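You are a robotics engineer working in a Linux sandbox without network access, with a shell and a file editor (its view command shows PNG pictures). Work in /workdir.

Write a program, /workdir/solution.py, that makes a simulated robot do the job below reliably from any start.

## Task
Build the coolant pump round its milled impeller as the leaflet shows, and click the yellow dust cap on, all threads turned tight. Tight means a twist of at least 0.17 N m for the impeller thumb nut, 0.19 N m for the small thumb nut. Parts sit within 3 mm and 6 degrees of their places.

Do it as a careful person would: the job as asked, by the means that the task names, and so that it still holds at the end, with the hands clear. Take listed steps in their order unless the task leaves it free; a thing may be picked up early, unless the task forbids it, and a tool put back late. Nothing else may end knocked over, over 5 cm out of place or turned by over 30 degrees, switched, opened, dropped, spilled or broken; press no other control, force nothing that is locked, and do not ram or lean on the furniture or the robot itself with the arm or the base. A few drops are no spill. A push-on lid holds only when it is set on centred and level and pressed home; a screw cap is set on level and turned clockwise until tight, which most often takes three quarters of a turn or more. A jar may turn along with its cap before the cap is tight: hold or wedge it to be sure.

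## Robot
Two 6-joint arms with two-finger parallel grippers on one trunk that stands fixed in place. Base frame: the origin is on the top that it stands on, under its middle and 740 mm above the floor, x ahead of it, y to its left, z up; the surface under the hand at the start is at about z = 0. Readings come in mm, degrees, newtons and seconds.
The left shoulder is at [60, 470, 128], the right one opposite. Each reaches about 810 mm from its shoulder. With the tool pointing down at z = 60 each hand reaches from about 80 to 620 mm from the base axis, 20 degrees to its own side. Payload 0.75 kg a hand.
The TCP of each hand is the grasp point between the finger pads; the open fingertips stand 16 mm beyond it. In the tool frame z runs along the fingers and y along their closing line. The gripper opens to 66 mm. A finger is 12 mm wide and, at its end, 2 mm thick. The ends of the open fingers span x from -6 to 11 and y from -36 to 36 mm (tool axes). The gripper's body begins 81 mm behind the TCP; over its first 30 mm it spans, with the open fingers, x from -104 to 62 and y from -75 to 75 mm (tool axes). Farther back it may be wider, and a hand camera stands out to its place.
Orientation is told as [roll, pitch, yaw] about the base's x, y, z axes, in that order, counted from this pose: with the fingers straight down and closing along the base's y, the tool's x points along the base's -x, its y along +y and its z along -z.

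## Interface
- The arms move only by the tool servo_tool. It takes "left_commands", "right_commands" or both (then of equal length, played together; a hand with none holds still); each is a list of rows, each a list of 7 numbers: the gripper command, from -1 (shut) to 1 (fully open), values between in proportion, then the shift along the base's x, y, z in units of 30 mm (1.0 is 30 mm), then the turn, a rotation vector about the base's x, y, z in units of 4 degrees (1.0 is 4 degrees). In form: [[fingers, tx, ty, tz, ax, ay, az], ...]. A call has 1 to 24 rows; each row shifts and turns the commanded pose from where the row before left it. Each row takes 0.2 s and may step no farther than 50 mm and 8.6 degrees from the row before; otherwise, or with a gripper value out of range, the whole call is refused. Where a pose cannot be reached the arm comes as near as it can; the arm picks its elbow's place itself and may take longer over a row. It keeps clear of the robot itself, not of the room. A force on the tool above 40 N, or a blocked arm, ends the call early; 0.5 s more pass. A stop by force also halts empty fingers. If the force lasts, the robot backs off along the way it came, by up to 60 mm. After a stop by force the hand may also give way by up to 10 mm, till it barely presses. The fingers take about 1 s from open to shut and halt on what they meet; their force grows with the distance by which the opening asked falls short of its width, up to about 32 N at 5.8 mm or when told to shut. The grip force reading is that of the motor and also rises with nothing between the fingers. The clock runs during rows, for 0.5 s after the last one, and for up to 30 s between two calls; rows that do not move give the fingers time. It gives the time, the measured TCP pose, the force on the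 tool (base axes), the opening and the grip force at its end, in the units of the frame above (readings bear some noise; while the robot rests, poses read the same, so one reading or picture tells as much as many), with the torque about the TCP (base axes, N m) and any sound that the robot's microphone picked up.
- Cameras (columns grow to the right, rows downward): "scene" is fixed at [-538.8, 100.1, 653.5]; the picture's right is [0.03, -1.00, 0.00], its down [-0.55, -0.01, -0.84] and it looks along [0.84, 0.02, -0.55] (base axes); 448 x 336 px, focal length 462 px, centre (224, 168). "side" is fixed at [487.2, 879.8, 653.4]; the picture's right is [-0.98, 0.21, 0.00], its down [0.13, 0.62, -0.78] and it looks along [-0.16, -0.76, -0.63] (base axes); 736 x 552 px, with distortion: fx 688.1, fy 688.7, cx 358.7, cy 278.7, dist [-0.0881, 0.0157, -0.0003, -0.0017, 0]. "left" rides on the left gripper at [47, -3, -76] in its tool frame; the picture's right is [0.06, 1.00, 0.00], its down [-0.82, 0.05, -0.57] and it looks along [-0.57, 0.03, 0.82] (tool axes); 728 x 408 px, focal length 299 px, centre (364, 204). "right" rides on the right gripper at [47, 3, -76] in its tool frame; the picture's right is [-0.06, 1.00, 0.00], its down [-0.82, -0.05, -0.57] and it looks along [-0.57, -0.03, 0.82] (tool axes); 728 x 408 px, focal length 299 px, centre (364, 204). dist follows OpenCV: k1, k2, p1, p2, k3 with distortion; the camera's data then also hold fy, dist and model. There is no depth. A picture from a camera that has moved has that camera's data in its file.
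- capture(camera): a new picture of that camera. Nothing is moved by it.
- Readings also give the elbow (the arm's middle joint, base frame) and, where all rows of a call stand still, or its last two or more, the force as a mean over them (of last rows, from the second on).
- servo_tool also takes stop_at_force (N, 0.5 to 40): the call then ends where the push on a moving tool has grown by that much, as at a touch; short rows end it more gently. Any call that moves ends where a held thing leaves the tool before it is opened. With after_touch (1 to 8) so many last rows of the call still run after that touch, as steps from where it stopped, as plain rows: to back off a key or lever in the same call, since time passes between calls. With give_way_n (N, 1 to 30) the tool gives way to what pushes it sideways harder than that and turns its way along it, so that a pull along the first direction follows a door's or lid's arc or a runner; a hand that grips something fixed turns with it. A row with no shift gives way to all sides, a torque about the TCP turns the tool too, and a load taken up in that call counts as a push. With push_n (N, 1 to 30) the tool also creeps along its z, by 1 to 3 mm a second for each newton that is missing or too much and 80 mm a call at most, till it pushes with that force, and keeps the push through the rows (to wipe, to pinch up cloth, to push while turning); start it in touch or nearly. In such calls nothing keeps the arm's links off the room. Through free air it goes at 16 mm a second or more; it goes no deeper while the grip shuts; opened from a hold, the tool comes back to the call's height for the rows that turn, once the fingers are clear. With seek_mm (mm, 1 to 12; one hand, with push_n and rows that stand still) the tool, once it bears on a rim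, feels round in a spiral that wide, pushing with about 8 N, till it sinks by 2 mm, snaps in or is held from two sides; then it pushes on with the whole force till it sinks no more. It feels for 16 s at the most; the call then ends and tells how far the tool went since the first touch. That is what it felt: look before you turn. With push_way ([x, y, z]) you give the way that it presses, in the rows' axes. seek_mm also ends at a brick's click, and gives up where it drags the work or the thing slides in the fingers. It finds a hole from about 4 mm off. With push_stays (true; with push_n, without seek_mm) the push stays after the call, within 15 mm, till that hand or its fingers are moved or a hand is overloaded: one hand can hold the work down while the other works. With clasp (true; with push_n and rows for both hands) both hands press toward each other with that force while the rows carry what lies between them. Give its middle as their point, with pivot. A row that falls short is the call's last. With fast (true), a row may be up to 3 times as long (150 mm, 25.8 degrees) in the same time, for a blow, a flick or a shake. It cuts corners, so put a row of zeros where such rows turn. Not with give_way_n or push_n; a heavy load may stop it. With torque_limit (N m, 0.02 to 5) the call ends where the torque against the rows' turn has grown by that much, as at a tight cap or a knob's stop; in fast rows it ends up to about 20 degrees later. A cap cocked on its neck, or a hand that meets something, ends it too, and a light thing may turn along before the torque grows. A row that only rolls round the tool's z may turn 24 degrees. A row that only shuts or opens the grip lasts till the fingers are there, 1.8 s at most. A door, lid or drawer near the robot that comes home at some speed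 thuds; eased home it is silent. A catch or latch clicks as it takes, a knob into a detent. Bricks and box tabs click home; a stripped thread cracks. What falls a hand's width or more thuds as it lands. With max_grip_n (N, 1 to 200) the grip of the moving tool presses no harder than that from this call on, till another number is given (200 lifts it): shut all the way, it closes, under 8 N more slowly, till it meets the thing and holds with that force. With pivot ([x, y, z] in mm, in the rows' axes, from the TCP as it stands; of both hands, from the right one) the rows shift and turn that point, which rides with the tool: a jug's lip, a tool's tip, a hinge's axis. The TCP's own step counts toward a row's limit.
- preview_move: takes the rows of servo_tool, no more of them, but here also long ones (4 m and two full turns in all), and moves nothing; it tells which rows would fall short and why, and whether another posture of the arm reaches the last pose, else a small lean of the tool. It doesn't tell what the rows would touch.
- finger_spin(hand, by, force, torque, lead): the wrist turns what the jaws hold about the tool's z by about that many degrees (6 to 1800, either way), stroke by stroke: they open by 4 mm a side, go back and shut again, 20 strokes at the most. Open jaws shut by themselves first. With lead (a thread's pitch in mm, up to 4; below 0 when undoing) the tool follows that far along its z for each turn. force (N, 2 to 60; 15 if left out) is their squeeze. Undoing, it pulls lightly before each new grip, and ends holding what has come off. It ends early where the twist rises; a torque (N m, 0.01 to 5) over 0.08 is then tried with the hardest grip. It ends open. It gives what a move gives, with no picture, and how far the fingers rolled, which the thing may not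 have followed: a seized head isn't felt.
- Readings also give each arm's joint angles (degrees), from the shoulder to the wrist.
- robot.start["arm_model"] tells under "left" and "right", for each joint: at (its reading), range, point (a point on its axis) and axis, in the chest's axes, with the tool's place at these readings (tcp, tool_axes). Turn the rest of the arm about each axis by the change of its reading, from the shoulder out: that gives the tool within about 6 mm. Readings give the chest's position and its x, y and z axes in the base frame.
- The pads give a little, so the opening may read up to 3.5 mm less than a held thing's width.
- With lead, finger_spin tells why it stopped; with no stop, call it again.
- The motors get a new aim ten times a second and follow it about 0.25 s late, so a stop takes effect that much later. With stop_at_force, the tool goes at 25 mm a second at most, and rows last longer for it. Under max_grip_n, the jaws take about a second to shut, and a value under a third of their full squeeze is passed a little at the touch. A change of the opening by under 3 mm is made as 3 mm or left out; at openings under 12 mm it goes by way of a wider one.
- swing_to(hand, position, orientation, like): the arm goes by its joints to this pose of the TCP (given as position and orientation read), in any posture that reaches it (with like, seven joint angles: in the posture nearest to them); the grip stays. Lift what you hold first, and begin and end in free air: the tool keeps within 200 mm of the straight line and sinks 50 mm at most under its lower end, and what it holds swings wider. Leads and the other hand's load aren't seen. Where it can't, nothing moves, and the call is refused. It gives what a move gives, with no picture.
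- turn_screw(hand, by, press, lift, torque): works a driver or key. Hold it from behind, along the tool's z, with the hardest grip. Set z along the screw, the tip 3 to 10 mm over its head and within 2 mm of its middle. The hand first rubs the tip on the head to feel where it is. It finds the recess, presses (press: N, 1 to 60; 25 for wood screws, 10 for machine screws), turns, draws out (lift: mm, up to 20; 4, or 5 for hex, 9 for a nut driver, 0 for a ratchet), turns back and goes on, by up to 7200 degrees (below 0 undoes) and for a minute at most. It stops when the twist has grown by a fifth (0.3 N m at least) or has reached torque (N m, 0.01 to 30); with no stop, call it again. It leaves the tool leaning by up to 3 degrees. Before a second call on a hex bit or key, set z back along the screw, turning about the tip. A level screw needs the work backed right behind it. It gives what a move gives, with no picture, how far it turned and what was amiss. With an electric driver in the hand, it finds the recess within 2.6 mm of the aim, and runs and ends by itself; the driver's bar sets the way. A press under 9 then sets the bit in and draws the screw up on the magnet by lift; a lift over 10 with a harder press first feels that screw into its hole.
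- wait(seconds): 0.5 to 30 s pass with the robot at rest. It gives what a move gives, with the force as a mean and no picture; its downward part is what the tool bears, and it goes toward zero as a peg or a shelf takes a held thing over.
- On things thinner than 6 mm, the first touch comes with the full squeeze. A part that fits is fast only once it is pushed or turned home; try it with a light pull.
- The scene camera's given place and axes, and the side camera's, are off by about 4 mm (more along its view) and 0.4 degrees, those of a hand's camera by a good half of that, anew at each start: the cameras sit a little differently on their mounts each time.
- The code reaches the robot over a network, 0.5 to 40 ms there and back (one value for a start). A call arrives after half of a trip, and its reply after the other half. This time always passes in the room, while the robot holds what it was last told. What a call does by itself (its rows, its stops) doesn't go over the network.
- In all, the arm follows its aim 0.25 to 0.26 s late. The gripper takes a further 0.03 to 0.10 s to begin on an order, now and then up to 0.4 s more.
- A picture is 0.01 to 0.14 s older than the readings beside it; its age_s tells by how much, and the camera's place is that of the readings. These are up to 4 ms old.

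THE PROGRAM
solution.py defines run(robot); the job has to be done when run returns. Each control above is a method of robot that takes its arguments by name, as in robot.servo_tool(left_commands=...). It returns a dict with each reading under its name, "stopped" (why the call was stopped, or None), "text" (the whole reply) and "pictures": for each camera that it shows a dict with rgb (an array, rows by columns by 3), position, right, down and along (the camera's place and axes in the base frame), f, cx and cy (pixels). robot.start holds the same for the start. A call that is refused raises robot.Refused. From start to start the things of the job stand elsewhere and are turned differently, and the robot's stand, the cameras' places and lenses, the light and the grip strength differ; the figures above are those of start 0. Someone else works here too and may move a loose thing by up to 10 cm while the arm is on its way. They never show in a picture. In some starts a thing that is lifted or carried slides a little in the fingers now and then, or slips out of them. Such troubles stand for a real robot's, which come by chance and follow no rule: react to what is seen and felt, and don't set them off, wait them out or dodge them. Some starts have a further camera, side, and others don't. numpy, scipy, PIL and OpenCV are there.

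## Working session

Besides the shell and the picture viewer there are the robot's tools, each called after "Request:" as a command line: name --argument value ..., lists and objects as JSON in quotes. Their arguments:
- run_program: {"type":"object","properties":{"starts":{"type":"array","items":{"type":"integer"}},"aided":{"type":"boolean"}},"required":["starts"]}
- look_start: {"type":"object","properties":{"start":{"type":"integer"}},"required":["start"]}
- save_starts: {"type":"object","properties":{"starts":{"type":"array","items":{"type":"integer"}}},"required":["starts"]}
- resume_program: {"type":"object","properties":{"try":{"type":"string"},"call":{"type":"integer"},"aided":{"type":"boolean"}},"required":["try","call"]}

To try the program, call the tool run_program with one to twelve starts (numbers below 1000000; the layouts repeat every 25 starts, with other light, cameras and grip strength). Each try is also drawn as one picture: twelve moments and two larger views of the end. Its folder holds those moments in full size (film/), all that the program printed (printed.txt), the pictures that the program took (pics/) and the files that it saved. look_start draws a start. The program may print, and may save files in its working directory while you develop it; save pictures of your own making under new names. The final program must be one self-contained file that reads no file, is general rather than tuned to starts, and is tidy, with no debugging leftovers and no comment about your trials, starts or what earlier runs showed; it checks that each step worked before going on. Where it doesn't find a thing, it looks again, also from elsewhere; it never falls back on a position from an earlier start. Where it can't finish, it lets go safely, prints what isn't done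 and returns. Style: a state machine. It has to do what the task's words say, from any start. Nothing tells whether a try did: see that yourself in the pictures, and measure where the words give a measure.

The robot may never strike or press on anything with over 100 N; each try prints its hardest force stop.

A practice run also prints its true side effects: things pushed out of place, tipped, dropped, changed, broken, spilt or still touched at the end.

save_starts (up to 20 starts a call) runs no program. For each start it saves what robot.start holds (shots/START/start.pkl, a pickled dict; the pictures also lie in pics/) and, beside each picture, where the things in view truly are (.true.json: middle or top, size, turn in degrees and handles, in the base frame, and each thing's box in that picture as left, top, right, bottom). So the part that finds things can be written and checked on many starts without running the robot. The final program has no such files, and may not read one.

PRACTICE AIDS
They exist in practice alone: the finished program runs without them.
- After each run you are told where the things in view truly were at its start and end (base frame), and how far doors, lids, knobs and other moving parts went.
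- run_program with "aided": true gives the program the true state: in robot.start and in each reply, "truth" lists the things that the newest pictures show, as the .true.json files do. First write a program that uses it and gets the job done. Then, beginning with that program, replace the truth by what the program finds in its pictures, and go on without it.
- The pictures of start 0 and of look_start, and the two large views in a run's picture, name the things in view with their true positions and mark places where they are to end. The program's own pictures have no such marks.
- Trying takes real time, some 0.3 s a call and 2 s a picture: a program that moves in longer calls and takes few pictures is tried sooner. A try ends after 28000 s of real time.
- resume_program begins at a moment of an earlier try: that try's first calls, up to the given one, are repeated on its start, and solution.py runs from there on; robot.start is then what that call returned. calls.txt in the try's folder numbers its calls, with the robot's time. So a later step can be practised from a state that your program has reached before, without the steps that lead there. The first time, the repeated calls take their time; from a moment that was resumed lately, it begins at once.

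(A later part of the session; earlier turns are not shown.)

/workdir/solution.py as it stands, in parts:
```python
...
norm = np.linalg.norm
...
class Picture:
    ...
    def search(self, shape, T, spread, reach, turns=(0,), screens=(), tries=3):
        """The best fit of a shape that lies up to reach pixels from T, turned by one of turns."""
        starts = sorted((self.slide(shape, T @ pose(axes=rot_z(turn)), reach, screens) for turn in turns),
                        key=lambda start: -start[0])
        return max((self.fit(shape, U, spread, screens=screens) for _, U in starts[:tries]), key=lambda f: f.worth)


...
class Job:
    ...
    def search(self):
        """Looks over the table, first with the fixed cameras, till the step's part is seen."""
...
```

```bash
cd /workdir && cp solution.py bak/solution_v20_final.py && md5sum solution.py && ls runs | grep -c "start81"
```

```text
3256fe362fd0b68bd403d31a2cad7050  solution.py
0
```

Request:
run_program --starts '[81000,81002,81004,81006,81009,81013,81014,81015,81017,81021,81023,81024]'

```text
start 81000: the program ran to its end; ended at 900 s after 790 calls; force stops 0; side effects: none; picture: runs/060_start81000/film.png
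truly, at the start (base frame, mm): shaft seal middle [609.0, 191.0, 5.0], turned 0.0 degrees; bronze spacer middle [145.0, 35.0, 5.0], turned -26.0 degrees; milled impeller middle [306.0, 442.0, 16.0], turned -29.0 degrees; dowel pin middle [172.0, -135.0, 24.0], turned -101.0 degrees; dowel pin middle [162.0, -184.0, 24.0], turned -101.0 degrees; pump casing middle [511.0, 108.0, 20.0], turned -141.0 degrees; inlet cover middle [289.0, -71.0, 19.0], turned -121.0 degrees; impeller thumb nut middle [406.0, 254.0, 11.0], turned -31.0 degrees; dust cap middle [64.0, -91.0, 7.0], turned 64.0 degrees; small thumb nut middle [72.0, 71.0, 8.0], turned 156.0 degrees; small thumb nut middle [150.0, 179.0, 8.0], turned -86.0 degrees; small thumb nut middle [51.0, 225.0, 8.0], turned 68.0 degrees; pump pedestal middle [276.0, 120.0, 51.0], turned -135.0 degrees; leaflet middle [548.0, -122.0, 133.0], turned -135.0 degrees; dowel holder middle [167.0, -160.0, 10.0], turned -101.0 degrees
truly, at the end (base frame, mm): shaft seal middle [276.0, 120.0, 45.0], turned -44.0 degrees; bronze spacer middle [276.0, 120.0, 53.0], turned 1.0 degrees; milled impeller middle [276.0, 120.0, 73.0], turned -76.0 degrees; dowel pin middle [239.0, 157.0, 46.0], turned -75.0 degrees; dowel pin middle [326.0, 134.0, 46.0], turned -60.0 degrees; pump casing middle [275.0, 118.0, 60.0], turned -135.0 degrees; inlet cover middle [285.0, 111.0, 99.0], turned -135.0 degrees; impeller thumb nut middle [276.0, 120.0, 99.0], turned -8.0 degrees; dust cap middle [276.0, 120.0, 115.0], turned 94.0 degrees; small thumb nut middle [313.0, 83.0, 96.0], turned -177.0 degrees; small thumb nut middle [290.0, 171.0, 96.0], turned 42.0 degrees; small thumb nut middle [225.0, 106.0, 96.0], turned 142.0 degrees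; dowel holder middle [166.0, -159.0, 10.0], turned -102.0 degrees; pump pedestal middle [276.0, 120.0, 51.0], turned -135.0 degrees; leaflet middle [548.0, -122.0, 133.0], turned -135.0 degrees
Tight: impeller thumb nut, 0.26 N m, 6.0 turns
Tight: small thumb nut, 0.32 N m, 6.1 turns
Tight: small thumb nut, 0.35 N m, 6.0 turns
Tight: small thumb nut, 0.32 N m, 6.0 turns
The cap has clicked on.
The pump is built.

start 81002: the program ran to its end; ended at 1000 s after 881 calls; force stops 0; side effects: none; picture: runs/060_start81002/film.png
truly, at the start (base frame, mm): shaft seal middle [190.0, 165.0, 5.0], turned -83.0 degrees; bronze spacer middle [348.0, 338.0, 5.0], turned -42.0 degrees; milled impeller middle [281.0, 312.0, 16.0], turned -8.0 degrees; dowel pin middle [12.0, -164.0, 24.0], turned -121.0 degrees; dowel pin middle [-14.0, -207.0, 24.0], turned -121.0 degrees; pump casing middle [493.0, 112.0, 20.0], turned 144.0 degrees; inlet cover middle [145.0, -86.0, 19.0], turned -121.0 degrees; impeller thumb nut middle [266.0, 198.0, 11.0], turned -41.0 degrees; dust cap middle [119.0, -267.0, 7.0], turned 115.0 degrees; small thumb nut middle [136.0, 72.0, 8.0], turned -46.0 degrees; small thumb nut middle [71.0, 60.0, 8.0], turned 123.0 degrees; small thumb nut middle [450.0, -59.0, 8.0], turned 111.0 degrees; pump pedestal middle [276.0, 49.0, 51.0], turned -135.0 degrees; leaflet middle [583.0, -119.0, 133.0], turned -134.0 degrees; dowel holder middle [-1.0, -185.0, 10.0], turned -121.0 degrees
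truly, at the end (base frame, mm): shaft seal middle [276.0, 49.0, 45.0], turned -82.0 degrees; bronze spacer middle [276.0, 49.0, 53.0], turned -87.0 degrees; milled impeller middle [276.0, 49.0, 73.0], turned -16.0 degrees; dowel pin middle [326.0, 63.0, 46.0], turned -151.0 degrees; dowel pin middle [239.0, 86.0, 46.0], turned -150.0 degrees; pump casing middle [274.0, 48.0, 60.0], turned -135.0 degrees; inlet cover middle [285.0, 40.0, 99.0], turned -135.0 degrees; impeller thumb nut middle [276.0, 49.0, 99.0], turned -5.0 degrees; dust cap middle [276.0, 49.0, 115.0], turned 116.0 degrees; small thumb nut middle [290.0, 101.0, 96.0], turned -4.0 degrees; small thumb nut middle [313.0, 12.0, 96.0], turned -75.0 degrees; small thumb nut middle [225.0, 36.0, 96.0], turned -71.0 degrees; dowel holder middle [-1.0, -186.0, 10.0], turned -121.0 degrees; pump pedestal middle [276.0, 49.0, 51.0], turned -135.0 degrees
Tight: impeller thumb nut, 0.27 N m, 6.0 turns
Tight: small thumb nut, 0.32 N m, 6.0 turns
Tight: small thumb nut, 0.35 N m, 6.1 turns
Tight: small thumb nut, 0.29 N m, 6.0 turns
The cap has clicked on.
The pump is built.

start 81004: the program ran to its end; ended at 940 s after 782 calls; force stops 0; side effects: none; picture: runs/060_start81004/film.png
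truly, at the start (base frame, mm): shaft seal middle [69.0, 53.0, 5.0], turned -55.0 degrees; bronze spacer middle [287.0, 258.0, 5.0], turned -63.0 degrees; milled impeller middle [587.0, 138.0, 16.0], turned 118.0 degrees; dowel pin middle [62.0, -79.0, 24.0], turned -140.0 degrees; dowel pin middle [24.0, -111.0, 24.0], turned -140.0 degrees; pump casing middle [447.0, 217.0, 20.0], turned -64.0 degrees; inlet cover middle [210.0, -137.0, 19.0], turned 117.0 degrees; impeller thumb nut middle [177.0, 265.0, 11.0], turned 73.0 degrees; dust cap middle [75.0, -182.0, 7.0], turned -60.0 degrees; small thumb nut middle [252.0, 189.0, 8.0], turned -114.0 degrees; small thumb nut middle [273.0, -273.0, 8.0], turned 121.0 degrees; small thumb nut middle [122.0, 2.0, 8.0], turned 66.0 degrees; pump pedestal middle [276.0, 50.0, 51.0], turned -135.0 degrees; leaflet middle [572.0, -205.0, 133.0], turned -136.0 degrees; dowel holder middle [43.0, -95.0, 10.0], turned -140.0 degrees
truly, at the end (base frame, mm): shaft seal middle [276.0, 50.0, 44.0], turned -146.0 degrees; bronze spacer middle [276.0, 50.0, 53.0], turned -80.0 degrees; milled impeller middle [276.0, 50.0, 73.0], turned 103.0 degrees; dowel pin middle [326.0, 63.0, 46.0], turned -106.0 degrees; dowel pin middle [239.0, 87.0, 46.0], turned -168.0 degrees; pump casing middle [275.0, 47.0, 60.0], turned -135.0 degrees; inlet cover middle [278.0, 62.0, 99.0], turned -15.0 degrees; impeller thumb nut middle [276.0, 50.0, 99.0], turned 120.0 degrees; dust cap middle [275.0, 50.0, 115.0], turned -75.0 degrees; small thumb nut middle [289.0, 101.0, 96.0], turned -104.0 degrees; small thumb nut middle [225.0, 36.0, 96.0], turned -106.0 degrees; small thumb nut middle [313.0, 12.0, 96.0], turned 89.0 degrees; pump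 pedestal middle [276.0, 50.0, 51.0], turned -135.0 degrees; dowel holder middle [43.0, -95.0, 10.0], turned -139.0 degrees; leaflet middle [572.0, -205.0, 133.0], turned -136.0 degrees
Tight: impeller thumb nut, 0.30 N m, 6.0 turns
Tight: small thumb nut, 0.29 N m, 6.1 turns
Tight: small thumb nut, 0.34 N m, 6.0 turns
Tight: small thumb nut, 0.29 N m, 6.0 turns
The cap has clicked on.
The pump is built.

start 81006: the program ran to its end; ended at 1015 s after 864 calls; force stops 0; side effects: none; picture: runs/060_start81006/film.png
truly, at the start (base frame, mm): shaft seal middle [415.0, 177.0, 5.0], turned -171.0 degrees; bronze spacer middle [217.0, 213.0, 5.0], turned 95.0 degrees; milled impeller middle [537.0, 288.0, 16.0], turned -122.0 degrees; dowel pin middle [7.0, -110.0, 24.0], turned -113.0 degrees; dowel pin middle [-13.0, -156.0, 24.0], turned -113.0 degrees; pump casing middle [388.0, 387.0, 20.0], turned 165.0 degrees; inlet cover middle [204.0, -184.0, 19.0], turned -54.0 degrees; impeller thumb nut middle [107.0, 248.0, 11.0], turned -141.0 degrees; dust cap middle [-37.0, -356.0, 7.0], turned -172.0 degrees; small thumb nut middle [42.0, -279.0, 8.0], turned -110.0 degrees; small thumb nut middle [206.0, 144.0, 8.0], turned 19.0 degrees; small thumb nut middle [321.0, 168.0, 8.0], turned -108.0 degrees; leaflet middle [535.0, -145.0, 133.0], turned -128.0 degrees; pump pedestal middle [240.0, 14.0, 51.0], turned -135.0 degrees
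truly, at the end (base frame, mm): shaft seal middle [240.0, 14.0, 44.0], turned 164.0 degrees; milled impeller middle [241.0, 14.0, 73.0], turned -138.0 degrees; dowel pin middle [291.0, 28.0, 46.0], turned -120.0 degrees; dowel pin middle [204.0, 51.0, 46.0], turned -135.0 degrees; pump casing middle [239.0, 13.0, 60.0], turned -135.0 degrees; inlet cover middle [229.0, 11.0, 99.0], turned 105.0 degrees; impeller thumb nut middle [240.0, 14.0, 99.0], turned -80.0 degrees; dust cap middle [241.0, 14.0, 116.0], turned -94.0 degrees; small thumb nut middle [189.0, 1.0, 96.0], turned -51.0 degrees; small thumb nut middle [278.0, -23.0, 96.0], turned 63.0 degrees; small thumb nut middle [254.0, 65.0, 96.0], turned -94.0 degrees; dowel holder middle [-3.0, -134.0, 10.0], turned -114.0 degrees; pump pedestal middle [240.0, 14.0, 51.0], turned -135.0 degrees; leaflet middle [535.0, -145.0, 133.0], turned -128.0 degrees
Tight: impeller thumb nut, 0.33 N m, 6.0 turns
Tight: small thumb nut, 0.27 N m, 6.1 turns
Tight: small thumb nut, 0.31 N m, 6.1 turns
Tight: small thumb nut, 0.31 N m, 6.0 turns
The cap has clicked on.
The pump is built.

start 81009: the program ran to its end; ended at 1109 s after 922 calls; force stops 0; side effects: none; picture: runs/060_start81009/film.png
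truly, at the start (base frame, mm): shaft seal middle [502.0, 465.0, 5.0], turned 77.0 degrees; bronze spacer middle [264.0, 401.0, 5.0], turned -66.0 degrees; milled impeller middle [365.0, 480.0, 16.0], turned -174.0 degrees; dowel pin middle [198.0, -75.0, 24.0], turned -126.0 degrees; pump casing middle [415.0, 213.0, 20.0], turned 47.0 degrees; inlet cover middle [154.0, -261.0, 19.0], turned 146.0 degrees; impeller thumb nut middle [592.0, 230.0, 11.0], turned -113.0 degrees; dust cap middle [120.0, 82.0, 7.0], turned -142.0 degrees; small thumb nut middle [225.0, 242.0, 8.0], turned 62.0 degrees; small thumb nut middle [166.0, -10.0, 8.0], turned 27.0 degrees; small thumb nut middle [-131.0, -21.0, 8.0], turned -32.0 degrees; pump pedestal middle [276.0, 120.0, 51.0], turned -135.0 degrees; leaflet middle [471.0, -145.0, 133.0], turned -136.0 degrees
truly, at the end (base frame, mm): pump casing middle [275.0, 118.0, 60.0], turned -135.0 degrees; inlet cover middle [284.0, 111.0, 99.0], turned -135.0 degrees; impeller thumb nut middle [276.0, 120.0, 99.0], turned -80.0 degrees; dust cap middle [276.0, 119.0, 115.0], turned -111.0 degrees; small thumb nut middle [225.0, 106.0, 96.0], turned 58.0 degrees; small thumb nut middle [290.0, 171.0, 96.0], turned 81.0 degrees; small thumb nut middle [313.0, 83.0, 96.0], turned -81.0 degrees; pump pedestal middle [276.0, 120.0, 51.0], turned -135.0 degrees; dowel holder middle [184.0, -94.0, 10.0], turned -126.0 degrees; leaflet middle [471.0, -145.0, 133.0], turned -136.0 degrees
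Tight: impeller thumb nut, 0.30 N m, 6.0 turns
Tight: small thumb nut, 0.36 N m, 6.0 turns
Tight: small thumb nut, 0.28 N m, 6.0 turns
Trouble: the small thumb nut has slipped out of the fingers
Tight: small thumb nut, 0.33 N m, 6.0 turns
The cap has clicked on.
The pump is built.

start 81013: the program ran to its end; ended at 1101 s after 920 calls; force stops 0; side effects: none; picture: runs/060_start81013/film.png
truly, at the start (base frame, mm): shaft seal middle [493.0, 287.0, 5.0], turned -128.0 degrees; bronze spacer middle [389.0, 346.0, 5.0], turned -116.0 degrees; milled impeller middle [321.0, 223.0, 16.0], turned 173.0 degrees; dowel pin middle [30.0, -149.0, 24.0], turned -151.0 degrees; dowel pin middle [-14.0, -173.0, 24.0], turned -151.0 degrees; pump casing middle [457.0, 127.0, 20.0], turned 50.0 degrees; inlet cover middle [232.0, -125.0, 19.0], turned -134.0 degrees; impeller thumb nut middle [596.0, 247.0, 11.0], turned 56.0 degrees; dust cap middle [59.0, -233.0, 7.0], turned 107.0 degrees; small thumb nut middle [184.0, -267.0, 8.0], turned -55.0 degrees; small thumb nut middle [355.0, -55.0, 8.0], turned -173.0 degrees; small thumb nut middle [101.0, 9.0, 8.0], turned -46.0 degrees; pump pedestal middle [276.0, 50.0, 51.0], turned -135.0 degrees; leaflet middle [551.0, -169.0, 133.0], turned -143.0 degrees; dowel holder middle [8.0, -161.0, 10.0], turned -151.0 degrees
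truly, at the end (base frame, mm): milled impeller middle [276.0, 49.0, 73.0], turned 164.0 degrees; dowel pin middle [326.0, 63.0, 46.0], turned -121.0 degrees; dowel pin middle [239.0, 86.0, 46.0], turned -179.0 degrees; pump casing middle [275.0, 47.0, 60.0], turned -135.0 degrees; inlet cover middle [285.0, 40.0, 99.0], turned -135.0 degrees; impeller thumb nut middle [276.0, 50.0, 99.0], turned 60.0 degrees; dust cap middle [276.0, 49.0, 115.0], turned 76.0 degrees; small thumb nut middle [225.0, 36.0, 96.0], turned 48.0 degrees; small thumb nut middle [289.0, 101.0, 96.0], turned -33.0 degrees; small thumb nut middle [313.0, 12.0, 96.0], turned -34.0 degrees; dowel holder middle [8.0, -161.0, 10.0], turned -150.0 degrees; pump pedestal middle [276.0, 50.0, 51.0], turned -135.0 degrees; leaflet middle [551.0, -169.0, 133.0], turned -143.0 degrees
Tight: impeller thumb nut, 0.33 N m, 6.0 turns
Trouble: the casing has slipped out of the fingers
Tight: small thumb nut, 0.37 N m, 6.0 turns
Tight: small thumb nut, 0.36 N m, 6.0 turns
Tight: small thumb nut, 0.29 N m, 6.1 turns
The cap has clicked on.
The pump is built.

start 81014: the program ran to its end; ended at 977 s after 818 calls; force stops 0; side effects: none; picture: runs/060_start81014/film.png
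truly, at the start (base frame, mm): bronze spacer middle [107.0, 183.0, 5.0], turned 159.0 degrees; milled impeller middle [330.0, 192.0, 16.0], turned 78.0 degrees; dowel pin middle [7.0, -196.0, 24.0], turned -100.0 degrees; dowel pin middle [-2.0, -245.0, 24.0], turned -100.0 degrees; pump casing middle [436.0, 81.0, 20.0], turned -7.0 degrees; inlet cover middle [181.0, -279.0, 19.0], turned 166.0 degrees; impeller thumb nut middle [332.0, -151.0, 11.0], turned -36.0 degrees; dust cap middle [59.0, -332.0, 7.0], turned 148.0 degrees; small thumb nut middle [236.0, 247.0, 8.0], turned 94.0 degrees; small thumb nut middle [-89.0, -153.0, 8.0], turned -49.0 degrees; small thumb nut middle [-106.0, -360.0, 8.0], turned 151.0 degrees; pump pedestal middle [205.0, -21.0, 51.0], turned -135.0 degrees; leaflet middle [573.0, -198.0, 133.0], turned -135.0 degrees; dowel holder middle [2.0, -220.0, 10.0], turned -100.0 degrees
truly, at the end (base frame, mm): bronze spacer middle [205.0, -21.0, 53.0], turned 152.0 degrees; milled impeller middle [205.0, -21.0, 73.0], turned 104.0 degrees; dowel pin middle [255.0, -8.0, 46.0], turned -135.0 degrees; dowel pin middle [168.0, 16.0, 46.0], turned -139.0 degrees; pump casing middle [204.0, -23.0, 60.0], turned -135.0 degrees; inlet cover middle [193.0, -24.0, 99.0], turned 105.0 degrees; impeller thumb nut middle [205.0, -21.0, 99.0], turned 46.0 degrees; dust cap middle [205.0, -21.0, 116.0], turned 132.0 degrees; small thumb nut middle [219.0, 30.0, 96.0], turned 107.0 degrees; small thumb nut middle [243.0, -59.0, 96.0], turned -50.0 degrees; small thumb nut middle [154.0, -35.0, 96.0], turned 73.0 degrees; dowel holder middle [3.0, -221.0, 10.0], turned -101.0 degrees; pump pedestal middle [205.0, -21.0, 51.0], turned -135.0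 degrees; leaflet middle [573.0, -198.0, 133.0], turned -135.0 degrees
Tight: impeller thumb nut, 0.26 N m, 6.0 turns
Tight: small thumb nut, 0.30 N m, 6.0 turns
Tight: small thumb nut, 0.29 N m, 6.0 turns
Tight: small thumb nut, 0.28 N m, 6.0 turns
The cap has clicked on.
The pump is built.

start 81015: the program ran to its end; ended at 1140 s after 923 calls; force stops 0; side effects: none; picture: runs/060_start81015/film.png
truly, at the start (base frame, mm): shaft seal middle [330.0, 329.0, 5.0], turned 24.0 degrees; bronze spacer middle [35.0, 118.0, 5.0], turned -125.0 degrees; milled impeller middle [205.0, 263.0, 16.0], turned -40.0 degrees; dowel pin middle [264.0, -233.0, 24.0], turned -95.0 degrees; dowel pin middle [260.0, -283.0, 24.0], turned -95.0 degrees; pump casing middle [462.0, 273.0, 20.0], turned -17.0 degrees; inlet cover middle [155.0, -1.0, 19.0], turned -153.0 degrees; impeller thumb nut middle [134.0, 320.0, 11.0], turned -13.0 degrees; dust cap middle [333.0, -61.0, 7.0], turned -78.0 degrees; small thumb nut middle [407.0, -50.0, 8.0], turned 107.0 degrees; small thumb nut middle [115.0, 131.0, 8.0], turned -177.0 degrees; small thumb nut middle [409.0, -317.0, 8.0], turned -90.0 degrees; dowel holder middle [262.0, -258.0, 10.0], turned -95.0 degrees; pump pedestal middle [310.0, 80.0, 51.0], turned -90.0 degrees
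truly, at the end (base frame, mm): shaft seal middle [309.0, 79.0, 45.0], turned 2.0 degrees; bronze spacer middle [309.0, 79.0, 53.0], turned -110.0 degrees; milled impeller middle [309.0, 79.0, 73.0], turned -31.0 degrees; dowel pin middle [334.0, 124.0, 46.0], turned 164.0 degrees; dowel pin middle [256.0, 78.0, 46.0], turned -72.0 degrees; pump casing middle [310.0, 76.0, 60.0], turned -90.0 degrees; inlet cover middle [322.0, 79.0, 99.0], turned -90.0 degrees; impeller thumb nut middle [309.0, 79.0, 99.0], turned 35.0 degrees; dust cap middle [309.0, 79.0, 115.0], turned -63.0 degrees; small thumb nut middle [282.0, 125.0, 96.0], turned -165.0 degrees; small thumb nut middle [362.0, 79.0, 96.0], turned -103.0 degrees; small thumb nut middle [282.0, 33.0, 96.0], turned 58.0 degrees; dowel holder middle [262.0, -259.0, 10.0], turned -94.0 degrees; pump pedestal middle [309.0, 79.0, 51.0], turned -89.0 degrees
Tight: impeller thumb nut, 0.28 N m, 6.0 turns
Tight: small thumb nut, 0.29 N m, 6.1 turns
Tight: small thumb nut, 0.29 N m, 6.1 turns
Tight: small thumb nut, 0.29 N m, 6.6 turns
The cap has clicked on.
The pump is built.

start 81017: the program ran to its end; ended at 1158 s after 921 calls; force stops 0; side effects: none; picture: runs/060_start81017/film.png
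truly, at the start (base frame, mm): shaft seal middle [182.0, 194.0, 5.0], turned -40.0 degrees; bronze spacer middle [268.0, 282.0, 5.0], turned 159.0 degrees; milled impeller middle [573.0, 370.0, 16.0], turned 24.0 degrees; dowel pin middle [164.0, -136.0, 24.0], turned -151.0 degrees; dowel pin middle [121.0, -160.0, 24.0], turned -151.0 degrees; pump casing middle [161.0, 321.0, 20.0], turned 31.0 degrees; inlet cover middle [268.0, -81.0, 19.0], turned -42.0 degrees; impeller thumb nut middle [518.0, 96.0, 11.0], turned 70.0 degrees; dust cap middle [158.0, 16.0, 7.0], turned -131.0 degrees; small thumb nut middle [58.0, -110.0, 8.0], turned -148.0 degrees; small thumb nut middle [-66.0, -62.0, 8.0], turned -110.0 degrees; small thumb nut middle [41.0, -183.0, 8.0], turned -6.0 degrees; pump pedestal middle [276.0, 120.0, 51.0], turned -135.0 degrees; leaflet middle [479.0, -179.0, 133.0], turned -141.0 degrees; dowel holder middle [142.0, -148.0, 10.0], turned -151.0 degrees
truly, at the end (base frame, mm): shaft seal middle [276.0, 120.0, 44.0], turned -71.0 degrees; bronze spacer middle [275.0, 120.0, 53.0], turned 162.0 degrees; milled impeller middle [276.0, 120.0, 73.0], turned -17.0 degrees; dowel pin middle [326.0, 134.0, 46.0], turned -142.0 degrees; dowel pin middle [239.0, 157.0, 46.0], turned -120.0 degrees; pump casing middle [275.0, 118.0, 60.0], turned -135.0 degrees; inlet cover middle [279.0, 132.0, 99.0], turned -14.0 degrees; impeller thumb nut middle [276.0, 120.0, 99.0], turned 95.0 degrees; dust cap middle [276.0, 121.0, 115.0], turned -115.0 degrees; small thumb nut middle [313.0, 83.0, 96.0], turned -140.0 degrees; small thumb nut middle [225.0, 107.0, 96.0], turned -144.0 degrees; small thumb nut middle [289.0, 172.0, 96.0], turned 18.0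 degrees; dowel holder middle [142.0, -148.0, 10.0], turned -151.0 degrees; pump pedestal middle [276.0, 120.0, 51.0], turned -135.0 degrees; leaflet middle [479.0, -179.0, 133.0], turned -141.0 degrees
Tight: impeller thumb nut, 0.29 N m, 6.0 turns
Tight: small thumb nut, 0.32 N m, 6.0 turns
Tight: small thumb nut, 0.36 N m, 6.0 turns
Tight: small thumb nut, 0.31 N m, 6.0 turns
The cap has clicked on.
The pump is built.

start 81021: the program ran to its end; ended at 1012 s after 835 calls; force stops 0; side effects: none; picture: runs/060_start81021/film.png
truly, at the start (base frame, mm): shaft seal middle [124.0, 95.0, 5.0], turned 131.0 degrees; bronze spacer middle [337.0, 386.0, 5.0], turned -168.0 degrees; milled impeller middle [389.0, 191.0, 16.0], turned 135.0 degrees; dowel pin middle [83.0, -280.0, 24.0], turned -139.0 degrees; dowel pin middle [45.0, -313.0, 24.0], turned -139.0 degrees; pump casing middle [477.0, 35.0, 20.0], turned -136.0 degrees; inlet cover middle [181.0, -189.0, 19.0], turned -46.0 degrees; impeller thumb nut middle [464.0, 232.0, 11.0], turned 74.0 degrees; dust cap middle [-144.0, -142.0, 7.0], turned -178.0 degrees; small thumb nut middle [102.0, -27.0, 8.0], turned -52.0 degrees; small thumb nut middle [285.0, 161.0, 8.0], turned -107.0 degrees; small thumb nut middle [-49.0, -347.0, 8.0], turned 123.0 degrees; dowel holder middle [64.0, -297.0, 10.0], turned -139.0 degrees; leaflet middle [559.0, -198.0, 133.0], turned -138.0 degrees
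truly, at the end (base frame, mm): shaft seal middle [241.0, 14.0, 44.0], turned 128.0 degrees; milled impeller middle [241.0, 14.0, 73.0], turned 104.0 degrees; dowel pin middle [291.0, 28.0, 46.0], turned -165.0 degrees; dowel pin middle [204.0, 51.0, 46.0], turned 75.0 degrees; pump casing middle [240.0, 12.0, 60.0], turned -136.0 degrees; inlet cover middle [229.0, 11.0, 99.0], turned 104.0 degrees; impeller thumb nut middle [240.0, 14.0, 99.0], turned 76.0 degrees; dust cap middle [240.0, 14.0, 115.0], turned 137.0 degrees; small thumb nut middle [278.0, -23.0, 96.0], turned -52.0 degrees; small thumb nut middle [189.0, 0.0, 96.0], turned -62.0 degrees; small thumb nut middle [254.0, 65.0, 96.0], turned 160.0 degrees; dowel holder middle [65.0, -299.0, 10.0], turned -140.0 degrees; pump pedestal middle [240.0, 14.0, 51.0], turned -135.0 degrees; leaflet middle [559.0, -198.0, 133.0], turned -138.0 degrees
Tight: impeller thumb nut, 0.28 N m, 6.0 turns
Tight: small thumb nut, 0.29 N m, 6.0 turns
Tight: small thumb nut, 0.29 N m, 6.0 turns
Tight: small thumb nut, 0.28 N m, 6.0 turns
The cap has clicked on.
The pump is built.

start 81023: the program ran to its end; ended at 1052 s after 846 calls; force stops 0; side effects: none; picture: runs/060_start81023/film.png
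truly, at the start (base frame, mm): shaft seal middle [446.0, 422.0, 5.0], turned -175.0 degrees; bronze spacer middle [320.0, 403.0, 5.0], turned 109.0 degrees; milled impeller middle [158.0, 352.0, 16.0], turned -5.0 degrees; dowel pin middle [225.0, -245.0, 24.0], turned -75.0 degrees; dowel pin middle [239.0, -294.0, 24.0], turned -75.0 degrees; pump casing middle [434.0, 262.0, 20.0], turned -130.0 degrees; inlet cover middle [287.0, -88.0, 19.0], turned 110.0 degrees; impeller thumb nut middle [199.0, 211.0, 11.0], turned 8.0 degrees; dust cap middle [459.0, -45.0, 7.0], turned 6.0 degrees; small thumb nut middle [187.0, -15.0, 8.0], turned -100.0 degrees; small thumb nut middle [291.0, 212.0, 8.0], turned 172.0 degrees; small thumb nut middle [383.0, -246.0, 8.0], turned 2.0 degrees; pump pedestal middle [310.0, 80.0, 51.0], turned -90.0 degrees; dowel holder middle [232.0, -269.0, 10.0], turned -75.0 degrees
truly, at the end (base frame, mm): shaft seal middle [310.0, 80.0, 45.0], turned 154.0 degrees; bronze spacer middle [310.0, 80.0, 53.0], turned 64.0 degrees; milled impeller middle [310.0, 80.0, 73.0], turned -30.0 degrees; dowel pin middle [336.0, 126.0, 46.0], turned -180.0 degrees; dowel pin middle [258.0, 81.0, 46.0], turned -59.0 degrees; pump casing middle [311.0, 79.0, 60.0], turned -90.0 degrees; inlet cover middle [305.0, 70.0, 99.0], turned 150.0 degrees; impeller thumb nut middle [310.0, 81.0, 99.0], turned 57.0 degrees; dust cap middle [311.0, 81.0, 115.0], turned 20.0 degrees; small thumb nut middle [363.0, 81.0, 96.0], turned -44.0 degrees; small thumb nut middle [283.0, 126.0, 96.0], turned 156.0 degrees; small thumb nut middle [284.0, 35.0, 96.0], turned 105.0 degrees; dowel holder middle [231.0, -270.0, 10.0], turned -74.0 degrees; pump pedestal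 middle [310.0, 81.0, 51.0], turned -90.0 degrees
Tight: impeller thumb nut, 0.27 N m, 6.0 turns
Tight: small thumb nut, 0.32 N m, 6.1 turns
Tight: small thumb nut, 0.29 N m, 6.0 turns
Tight: small thumb nut, 0.32 N m, 6.1 turns
The cap has clicked on.
The pump is built.

start 81024: the program ran to its end; ended at 1019 s after 852 calls; force stops 0; side effects: none; picture: runs/060_start81024/film.png
truly, at the start (base frame, mm): shaft seal middle [200.0, 88.0, 5.0], turned -42.0 degrees; bronze spacer middle [204.0, 163.0, 5.0], turned -37.0 degrees; milled impeller middle [331.0, 361.0, 16.0], turned 168.0 degrees; dowel pin middle [317.0, -244.0, 24.0], turned -77.0 degrees; dowel pin middle [328.0, -293.0, 24.0], turned -77.0 degrees; pump casing middle [526.0, 267.0, 20.0], turned -12.0 degrees; inlet cover middle [293.0, -100.0, 19.0], turned -11.0 degrees; impeller thumb nut middle [293.0, 201.0, 11.0], turned 134.0 degrees; dust cap middle [515.0, -312.0, 7.0], turned -63.0 degrees; small thumb nut middle [486.0, -149.0, 8.0], turned 36.0 degrees; small thumb nut middle [448.0, 157.0, 8.0], turned 90.0 degrees; small thumb nut middle [172.0, 236.0, 8.0], turned -20.0 degrees; pump pedestal middle [310.0, 80.0, 51.0], turned -90.0 degrees; dowel holder middle [322.0, -269.0, 10.0], turned -77.0 degrees; leaflet middle [678.0, -47.0, 133.0], turned -88.0 degrees
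truly, at the end (base frame, mm): shaft seal middle [310.0, 80.0, 44.0], turned 82.0 degrees; bronze spacer middle [310.0, 80.0, 53.0], turned -39.0 degrees; milled impeller middle [310.0, 80.0, 73.0], turned 149.0 degrees; dowel pin middle [336.0, 125.0, 46.0], turned 45.0 degrees; dowel pin middle [258.0, 80.0, 46.0], turned -43.0 degrees; pump casing middle [310.0, 78.0, 60.0], turned -90.0 degrees; inlet cover middle [305.0, 90.0, 99.0], turned 30.0 degrees; impeller thumb nut middle [310.0, 80.0, 99.0], turned -179.0 degrees; dust cap middle [311.0, 80.0, 115.0], turned -18.0 degrees; small thumb nut middle [283.0, 34.0, 96.0], turned 169.0 degrees; small thumb nut middle [283.0, 126.0, 96.0], turned 112.0 degrees; small thumb nut middle [363.0, 80.0, 96.0], turned 24.0 degrees; dowel holder middle [322.0, -270.0, 10.0], turned -78.0 degrees; pump pedestal middle [310.0, 80.0, 51.0], turned -90.0 degrees
Tight: impeller thumb nut, 0.35 N m, 6.0 turns
Tight: small thumb nut, 0.29 N m, 6.0 turns
Tight: small thumb nut, 0.39 N m, 6.0 turns
Tight: small thumb nut, 0.31 N m, 6.0 turns
The cap has clicked on.
The pump is built.
```

```bash
cd /workdir && python3 - <<'E'
import glob,json,re,numpy as np,cv2
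peds={'81006':(240,14),'81009':(276,120),'81013':(276,50),'81014':(205,-21),'81021':(240,14)}
rows=[]
for s,p in peds.items():
    d=f'runs/060_start{s}'; P=np.array([*p,50.]); c_=[]
    for j in sorted(glob.glob(d+'/pics/*.json'),key=lambda p:int(p.split('/')[-1].split('_')[0])):
        n=int(j.split('/')[-1].split('_')[0])
        if not re.search('_(left|right)',j) or not 120<n<480: continue
        c=json.load(open(j)); pos=np.array(c['position'])
        if np.linalg.norm(pos[:2]-P[:2])>130 or pos[2]>300: continue
        R=np.array([c['right'],c['down'],c['along']]); v=R@(P-pos)
        if v[2]<40: continue
        u=v[:2]/v[2]*c['f']+[c['cx'],c['cy']]
        if u[1]<50: continue
        im=cv2.imread(j[:-5]+'.png'); r=int(70/v[2]*c['f'])
        im=cv2.copyMakeBorder(im,400,400,400,400,cv2.BORDER_CONSTANT)
        t=cv2.resize(cv2.getRectSubPix(im,(2*r,2*r),(float(u[0]+400),float(u[1]+400))),(200,200),interpolation=cv2.INTER_AREA)
        cv2.putText(t,f'{s} {n}',(4,16),0,0.5,(0,0,255),2); c_.append((n,t))
    last=[t for i,(n,t) in enumerate(c_) if i==len(c_)-1 or c_[i+1][0]-n>10][:8]
    last+=[np.zeros_like(last[0])]*(8-len(last)); rows.append(np.hstack(last))
cv2.imwrite('tmp/hid_060.png',np.vstack(rows))
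ims=[cv2.imread(f)[600:1000,50:590] for f in sorted(glob.glob('runs/060_start*/film.png'))]
ims=[cv2.resize(i,(405,300),interpolation=cv2.INTER_AREA) for i in ims]
cv2.imwrite('tmp/end_060.png',np.vstack([np.hstack(ims[i:i+4]) for i in range(0,12,4)]))
E
cmp solution.py runs/060_start81000/solution.py && echo same file
```

```text
same file
```

View /workdir/tmp/hid_060.png

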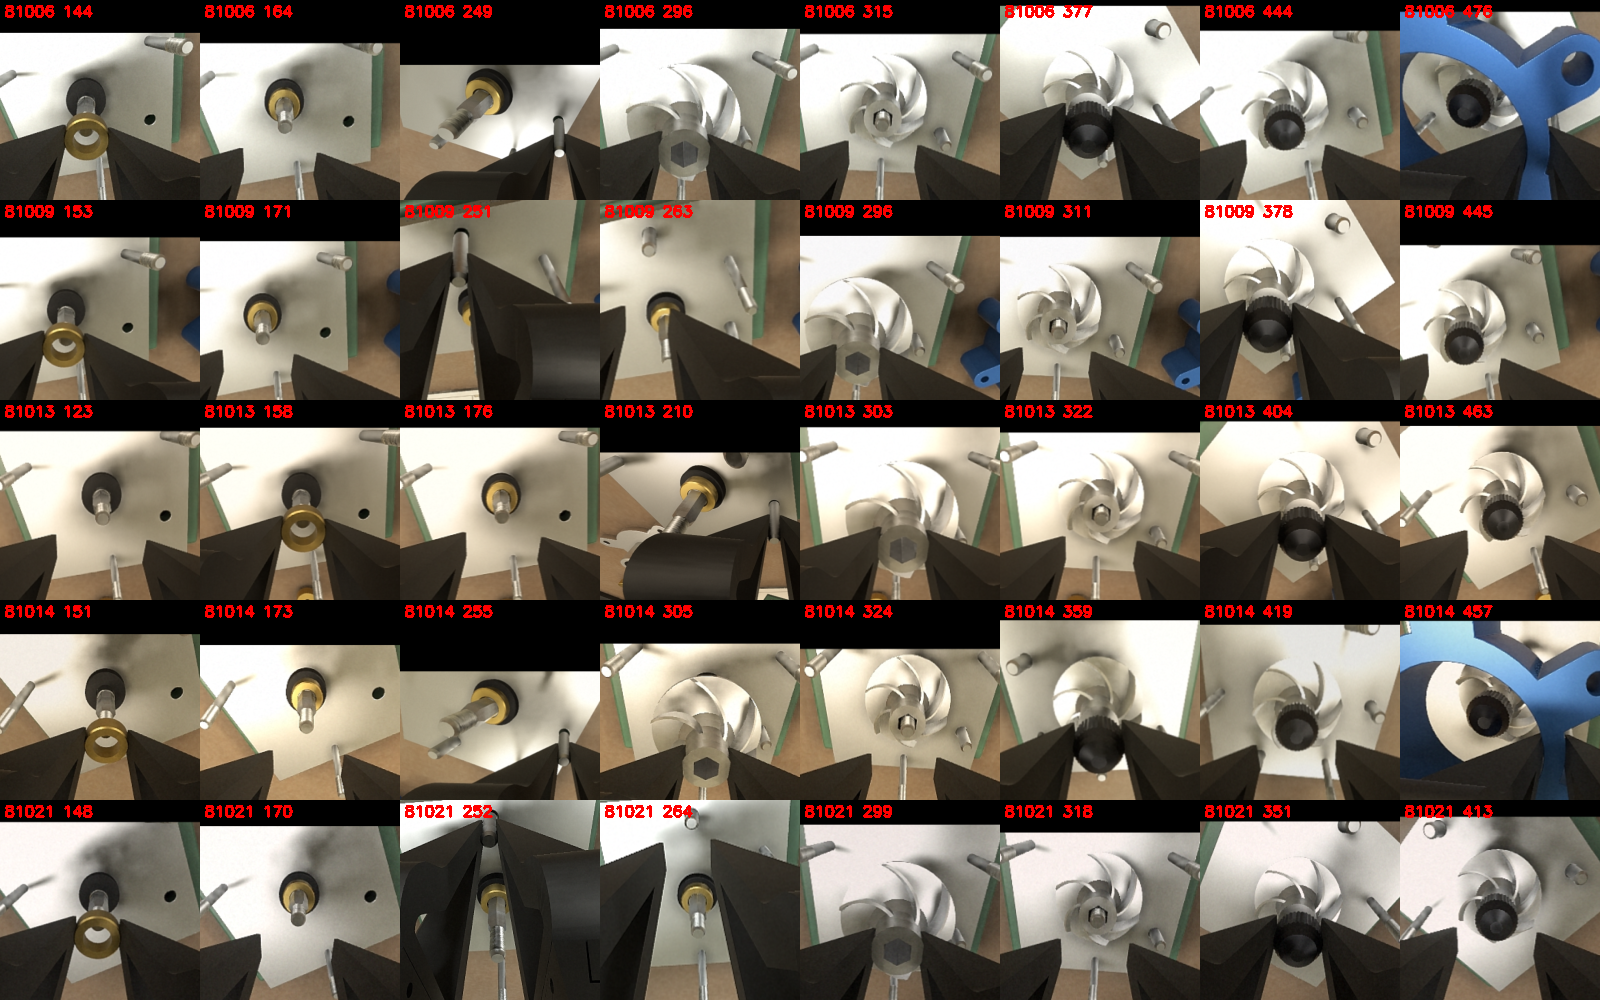

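View /workdir/tmp/end_060.png

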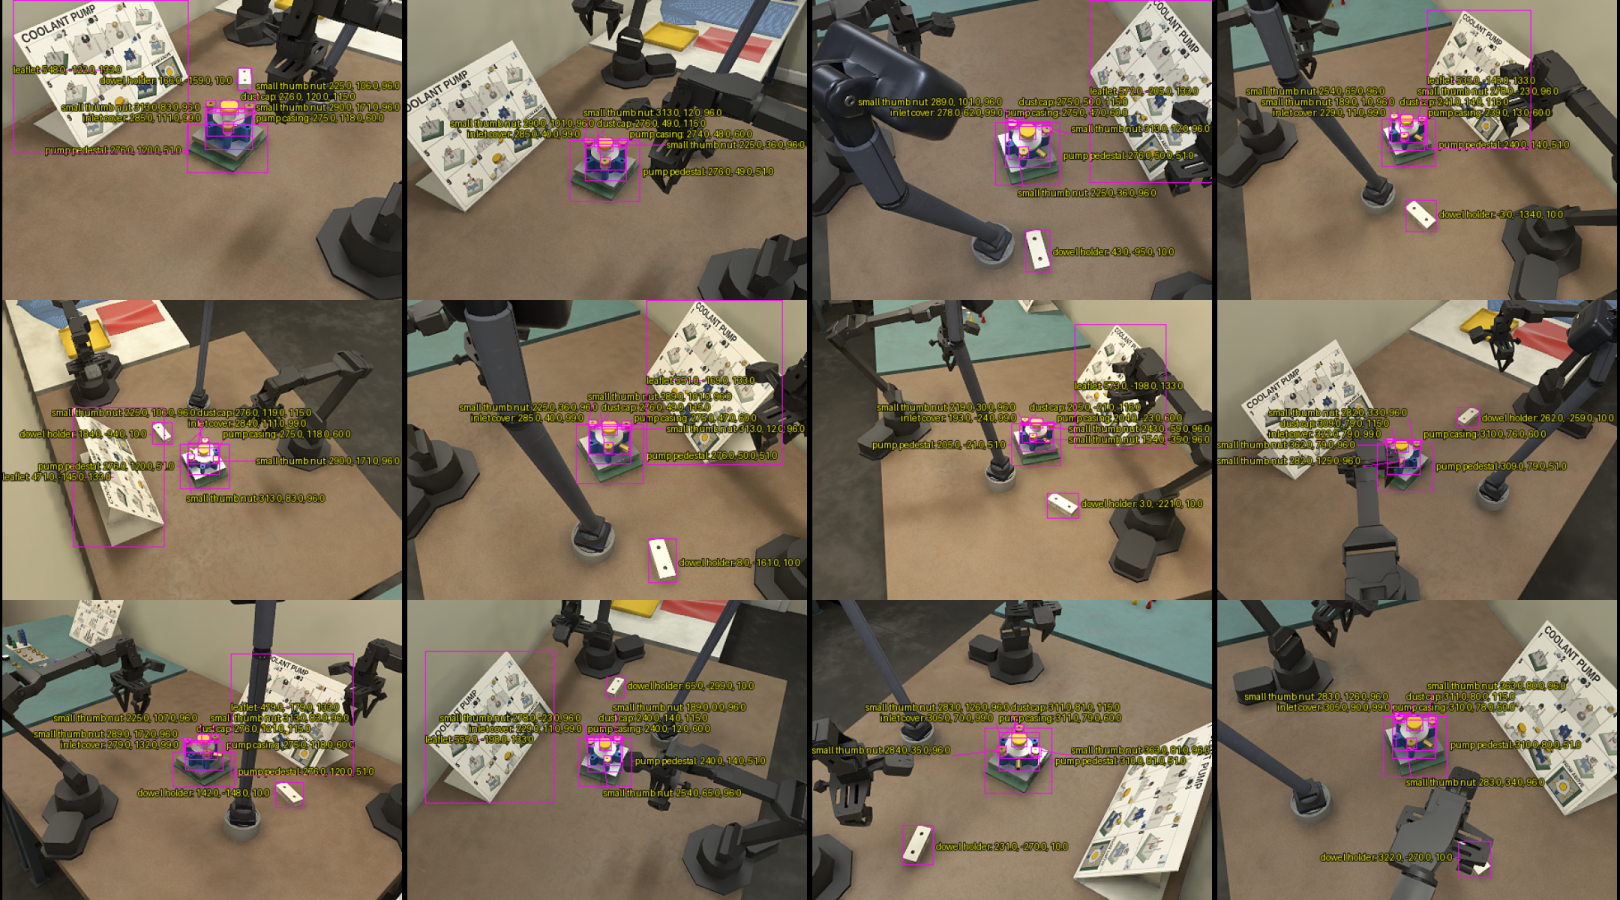

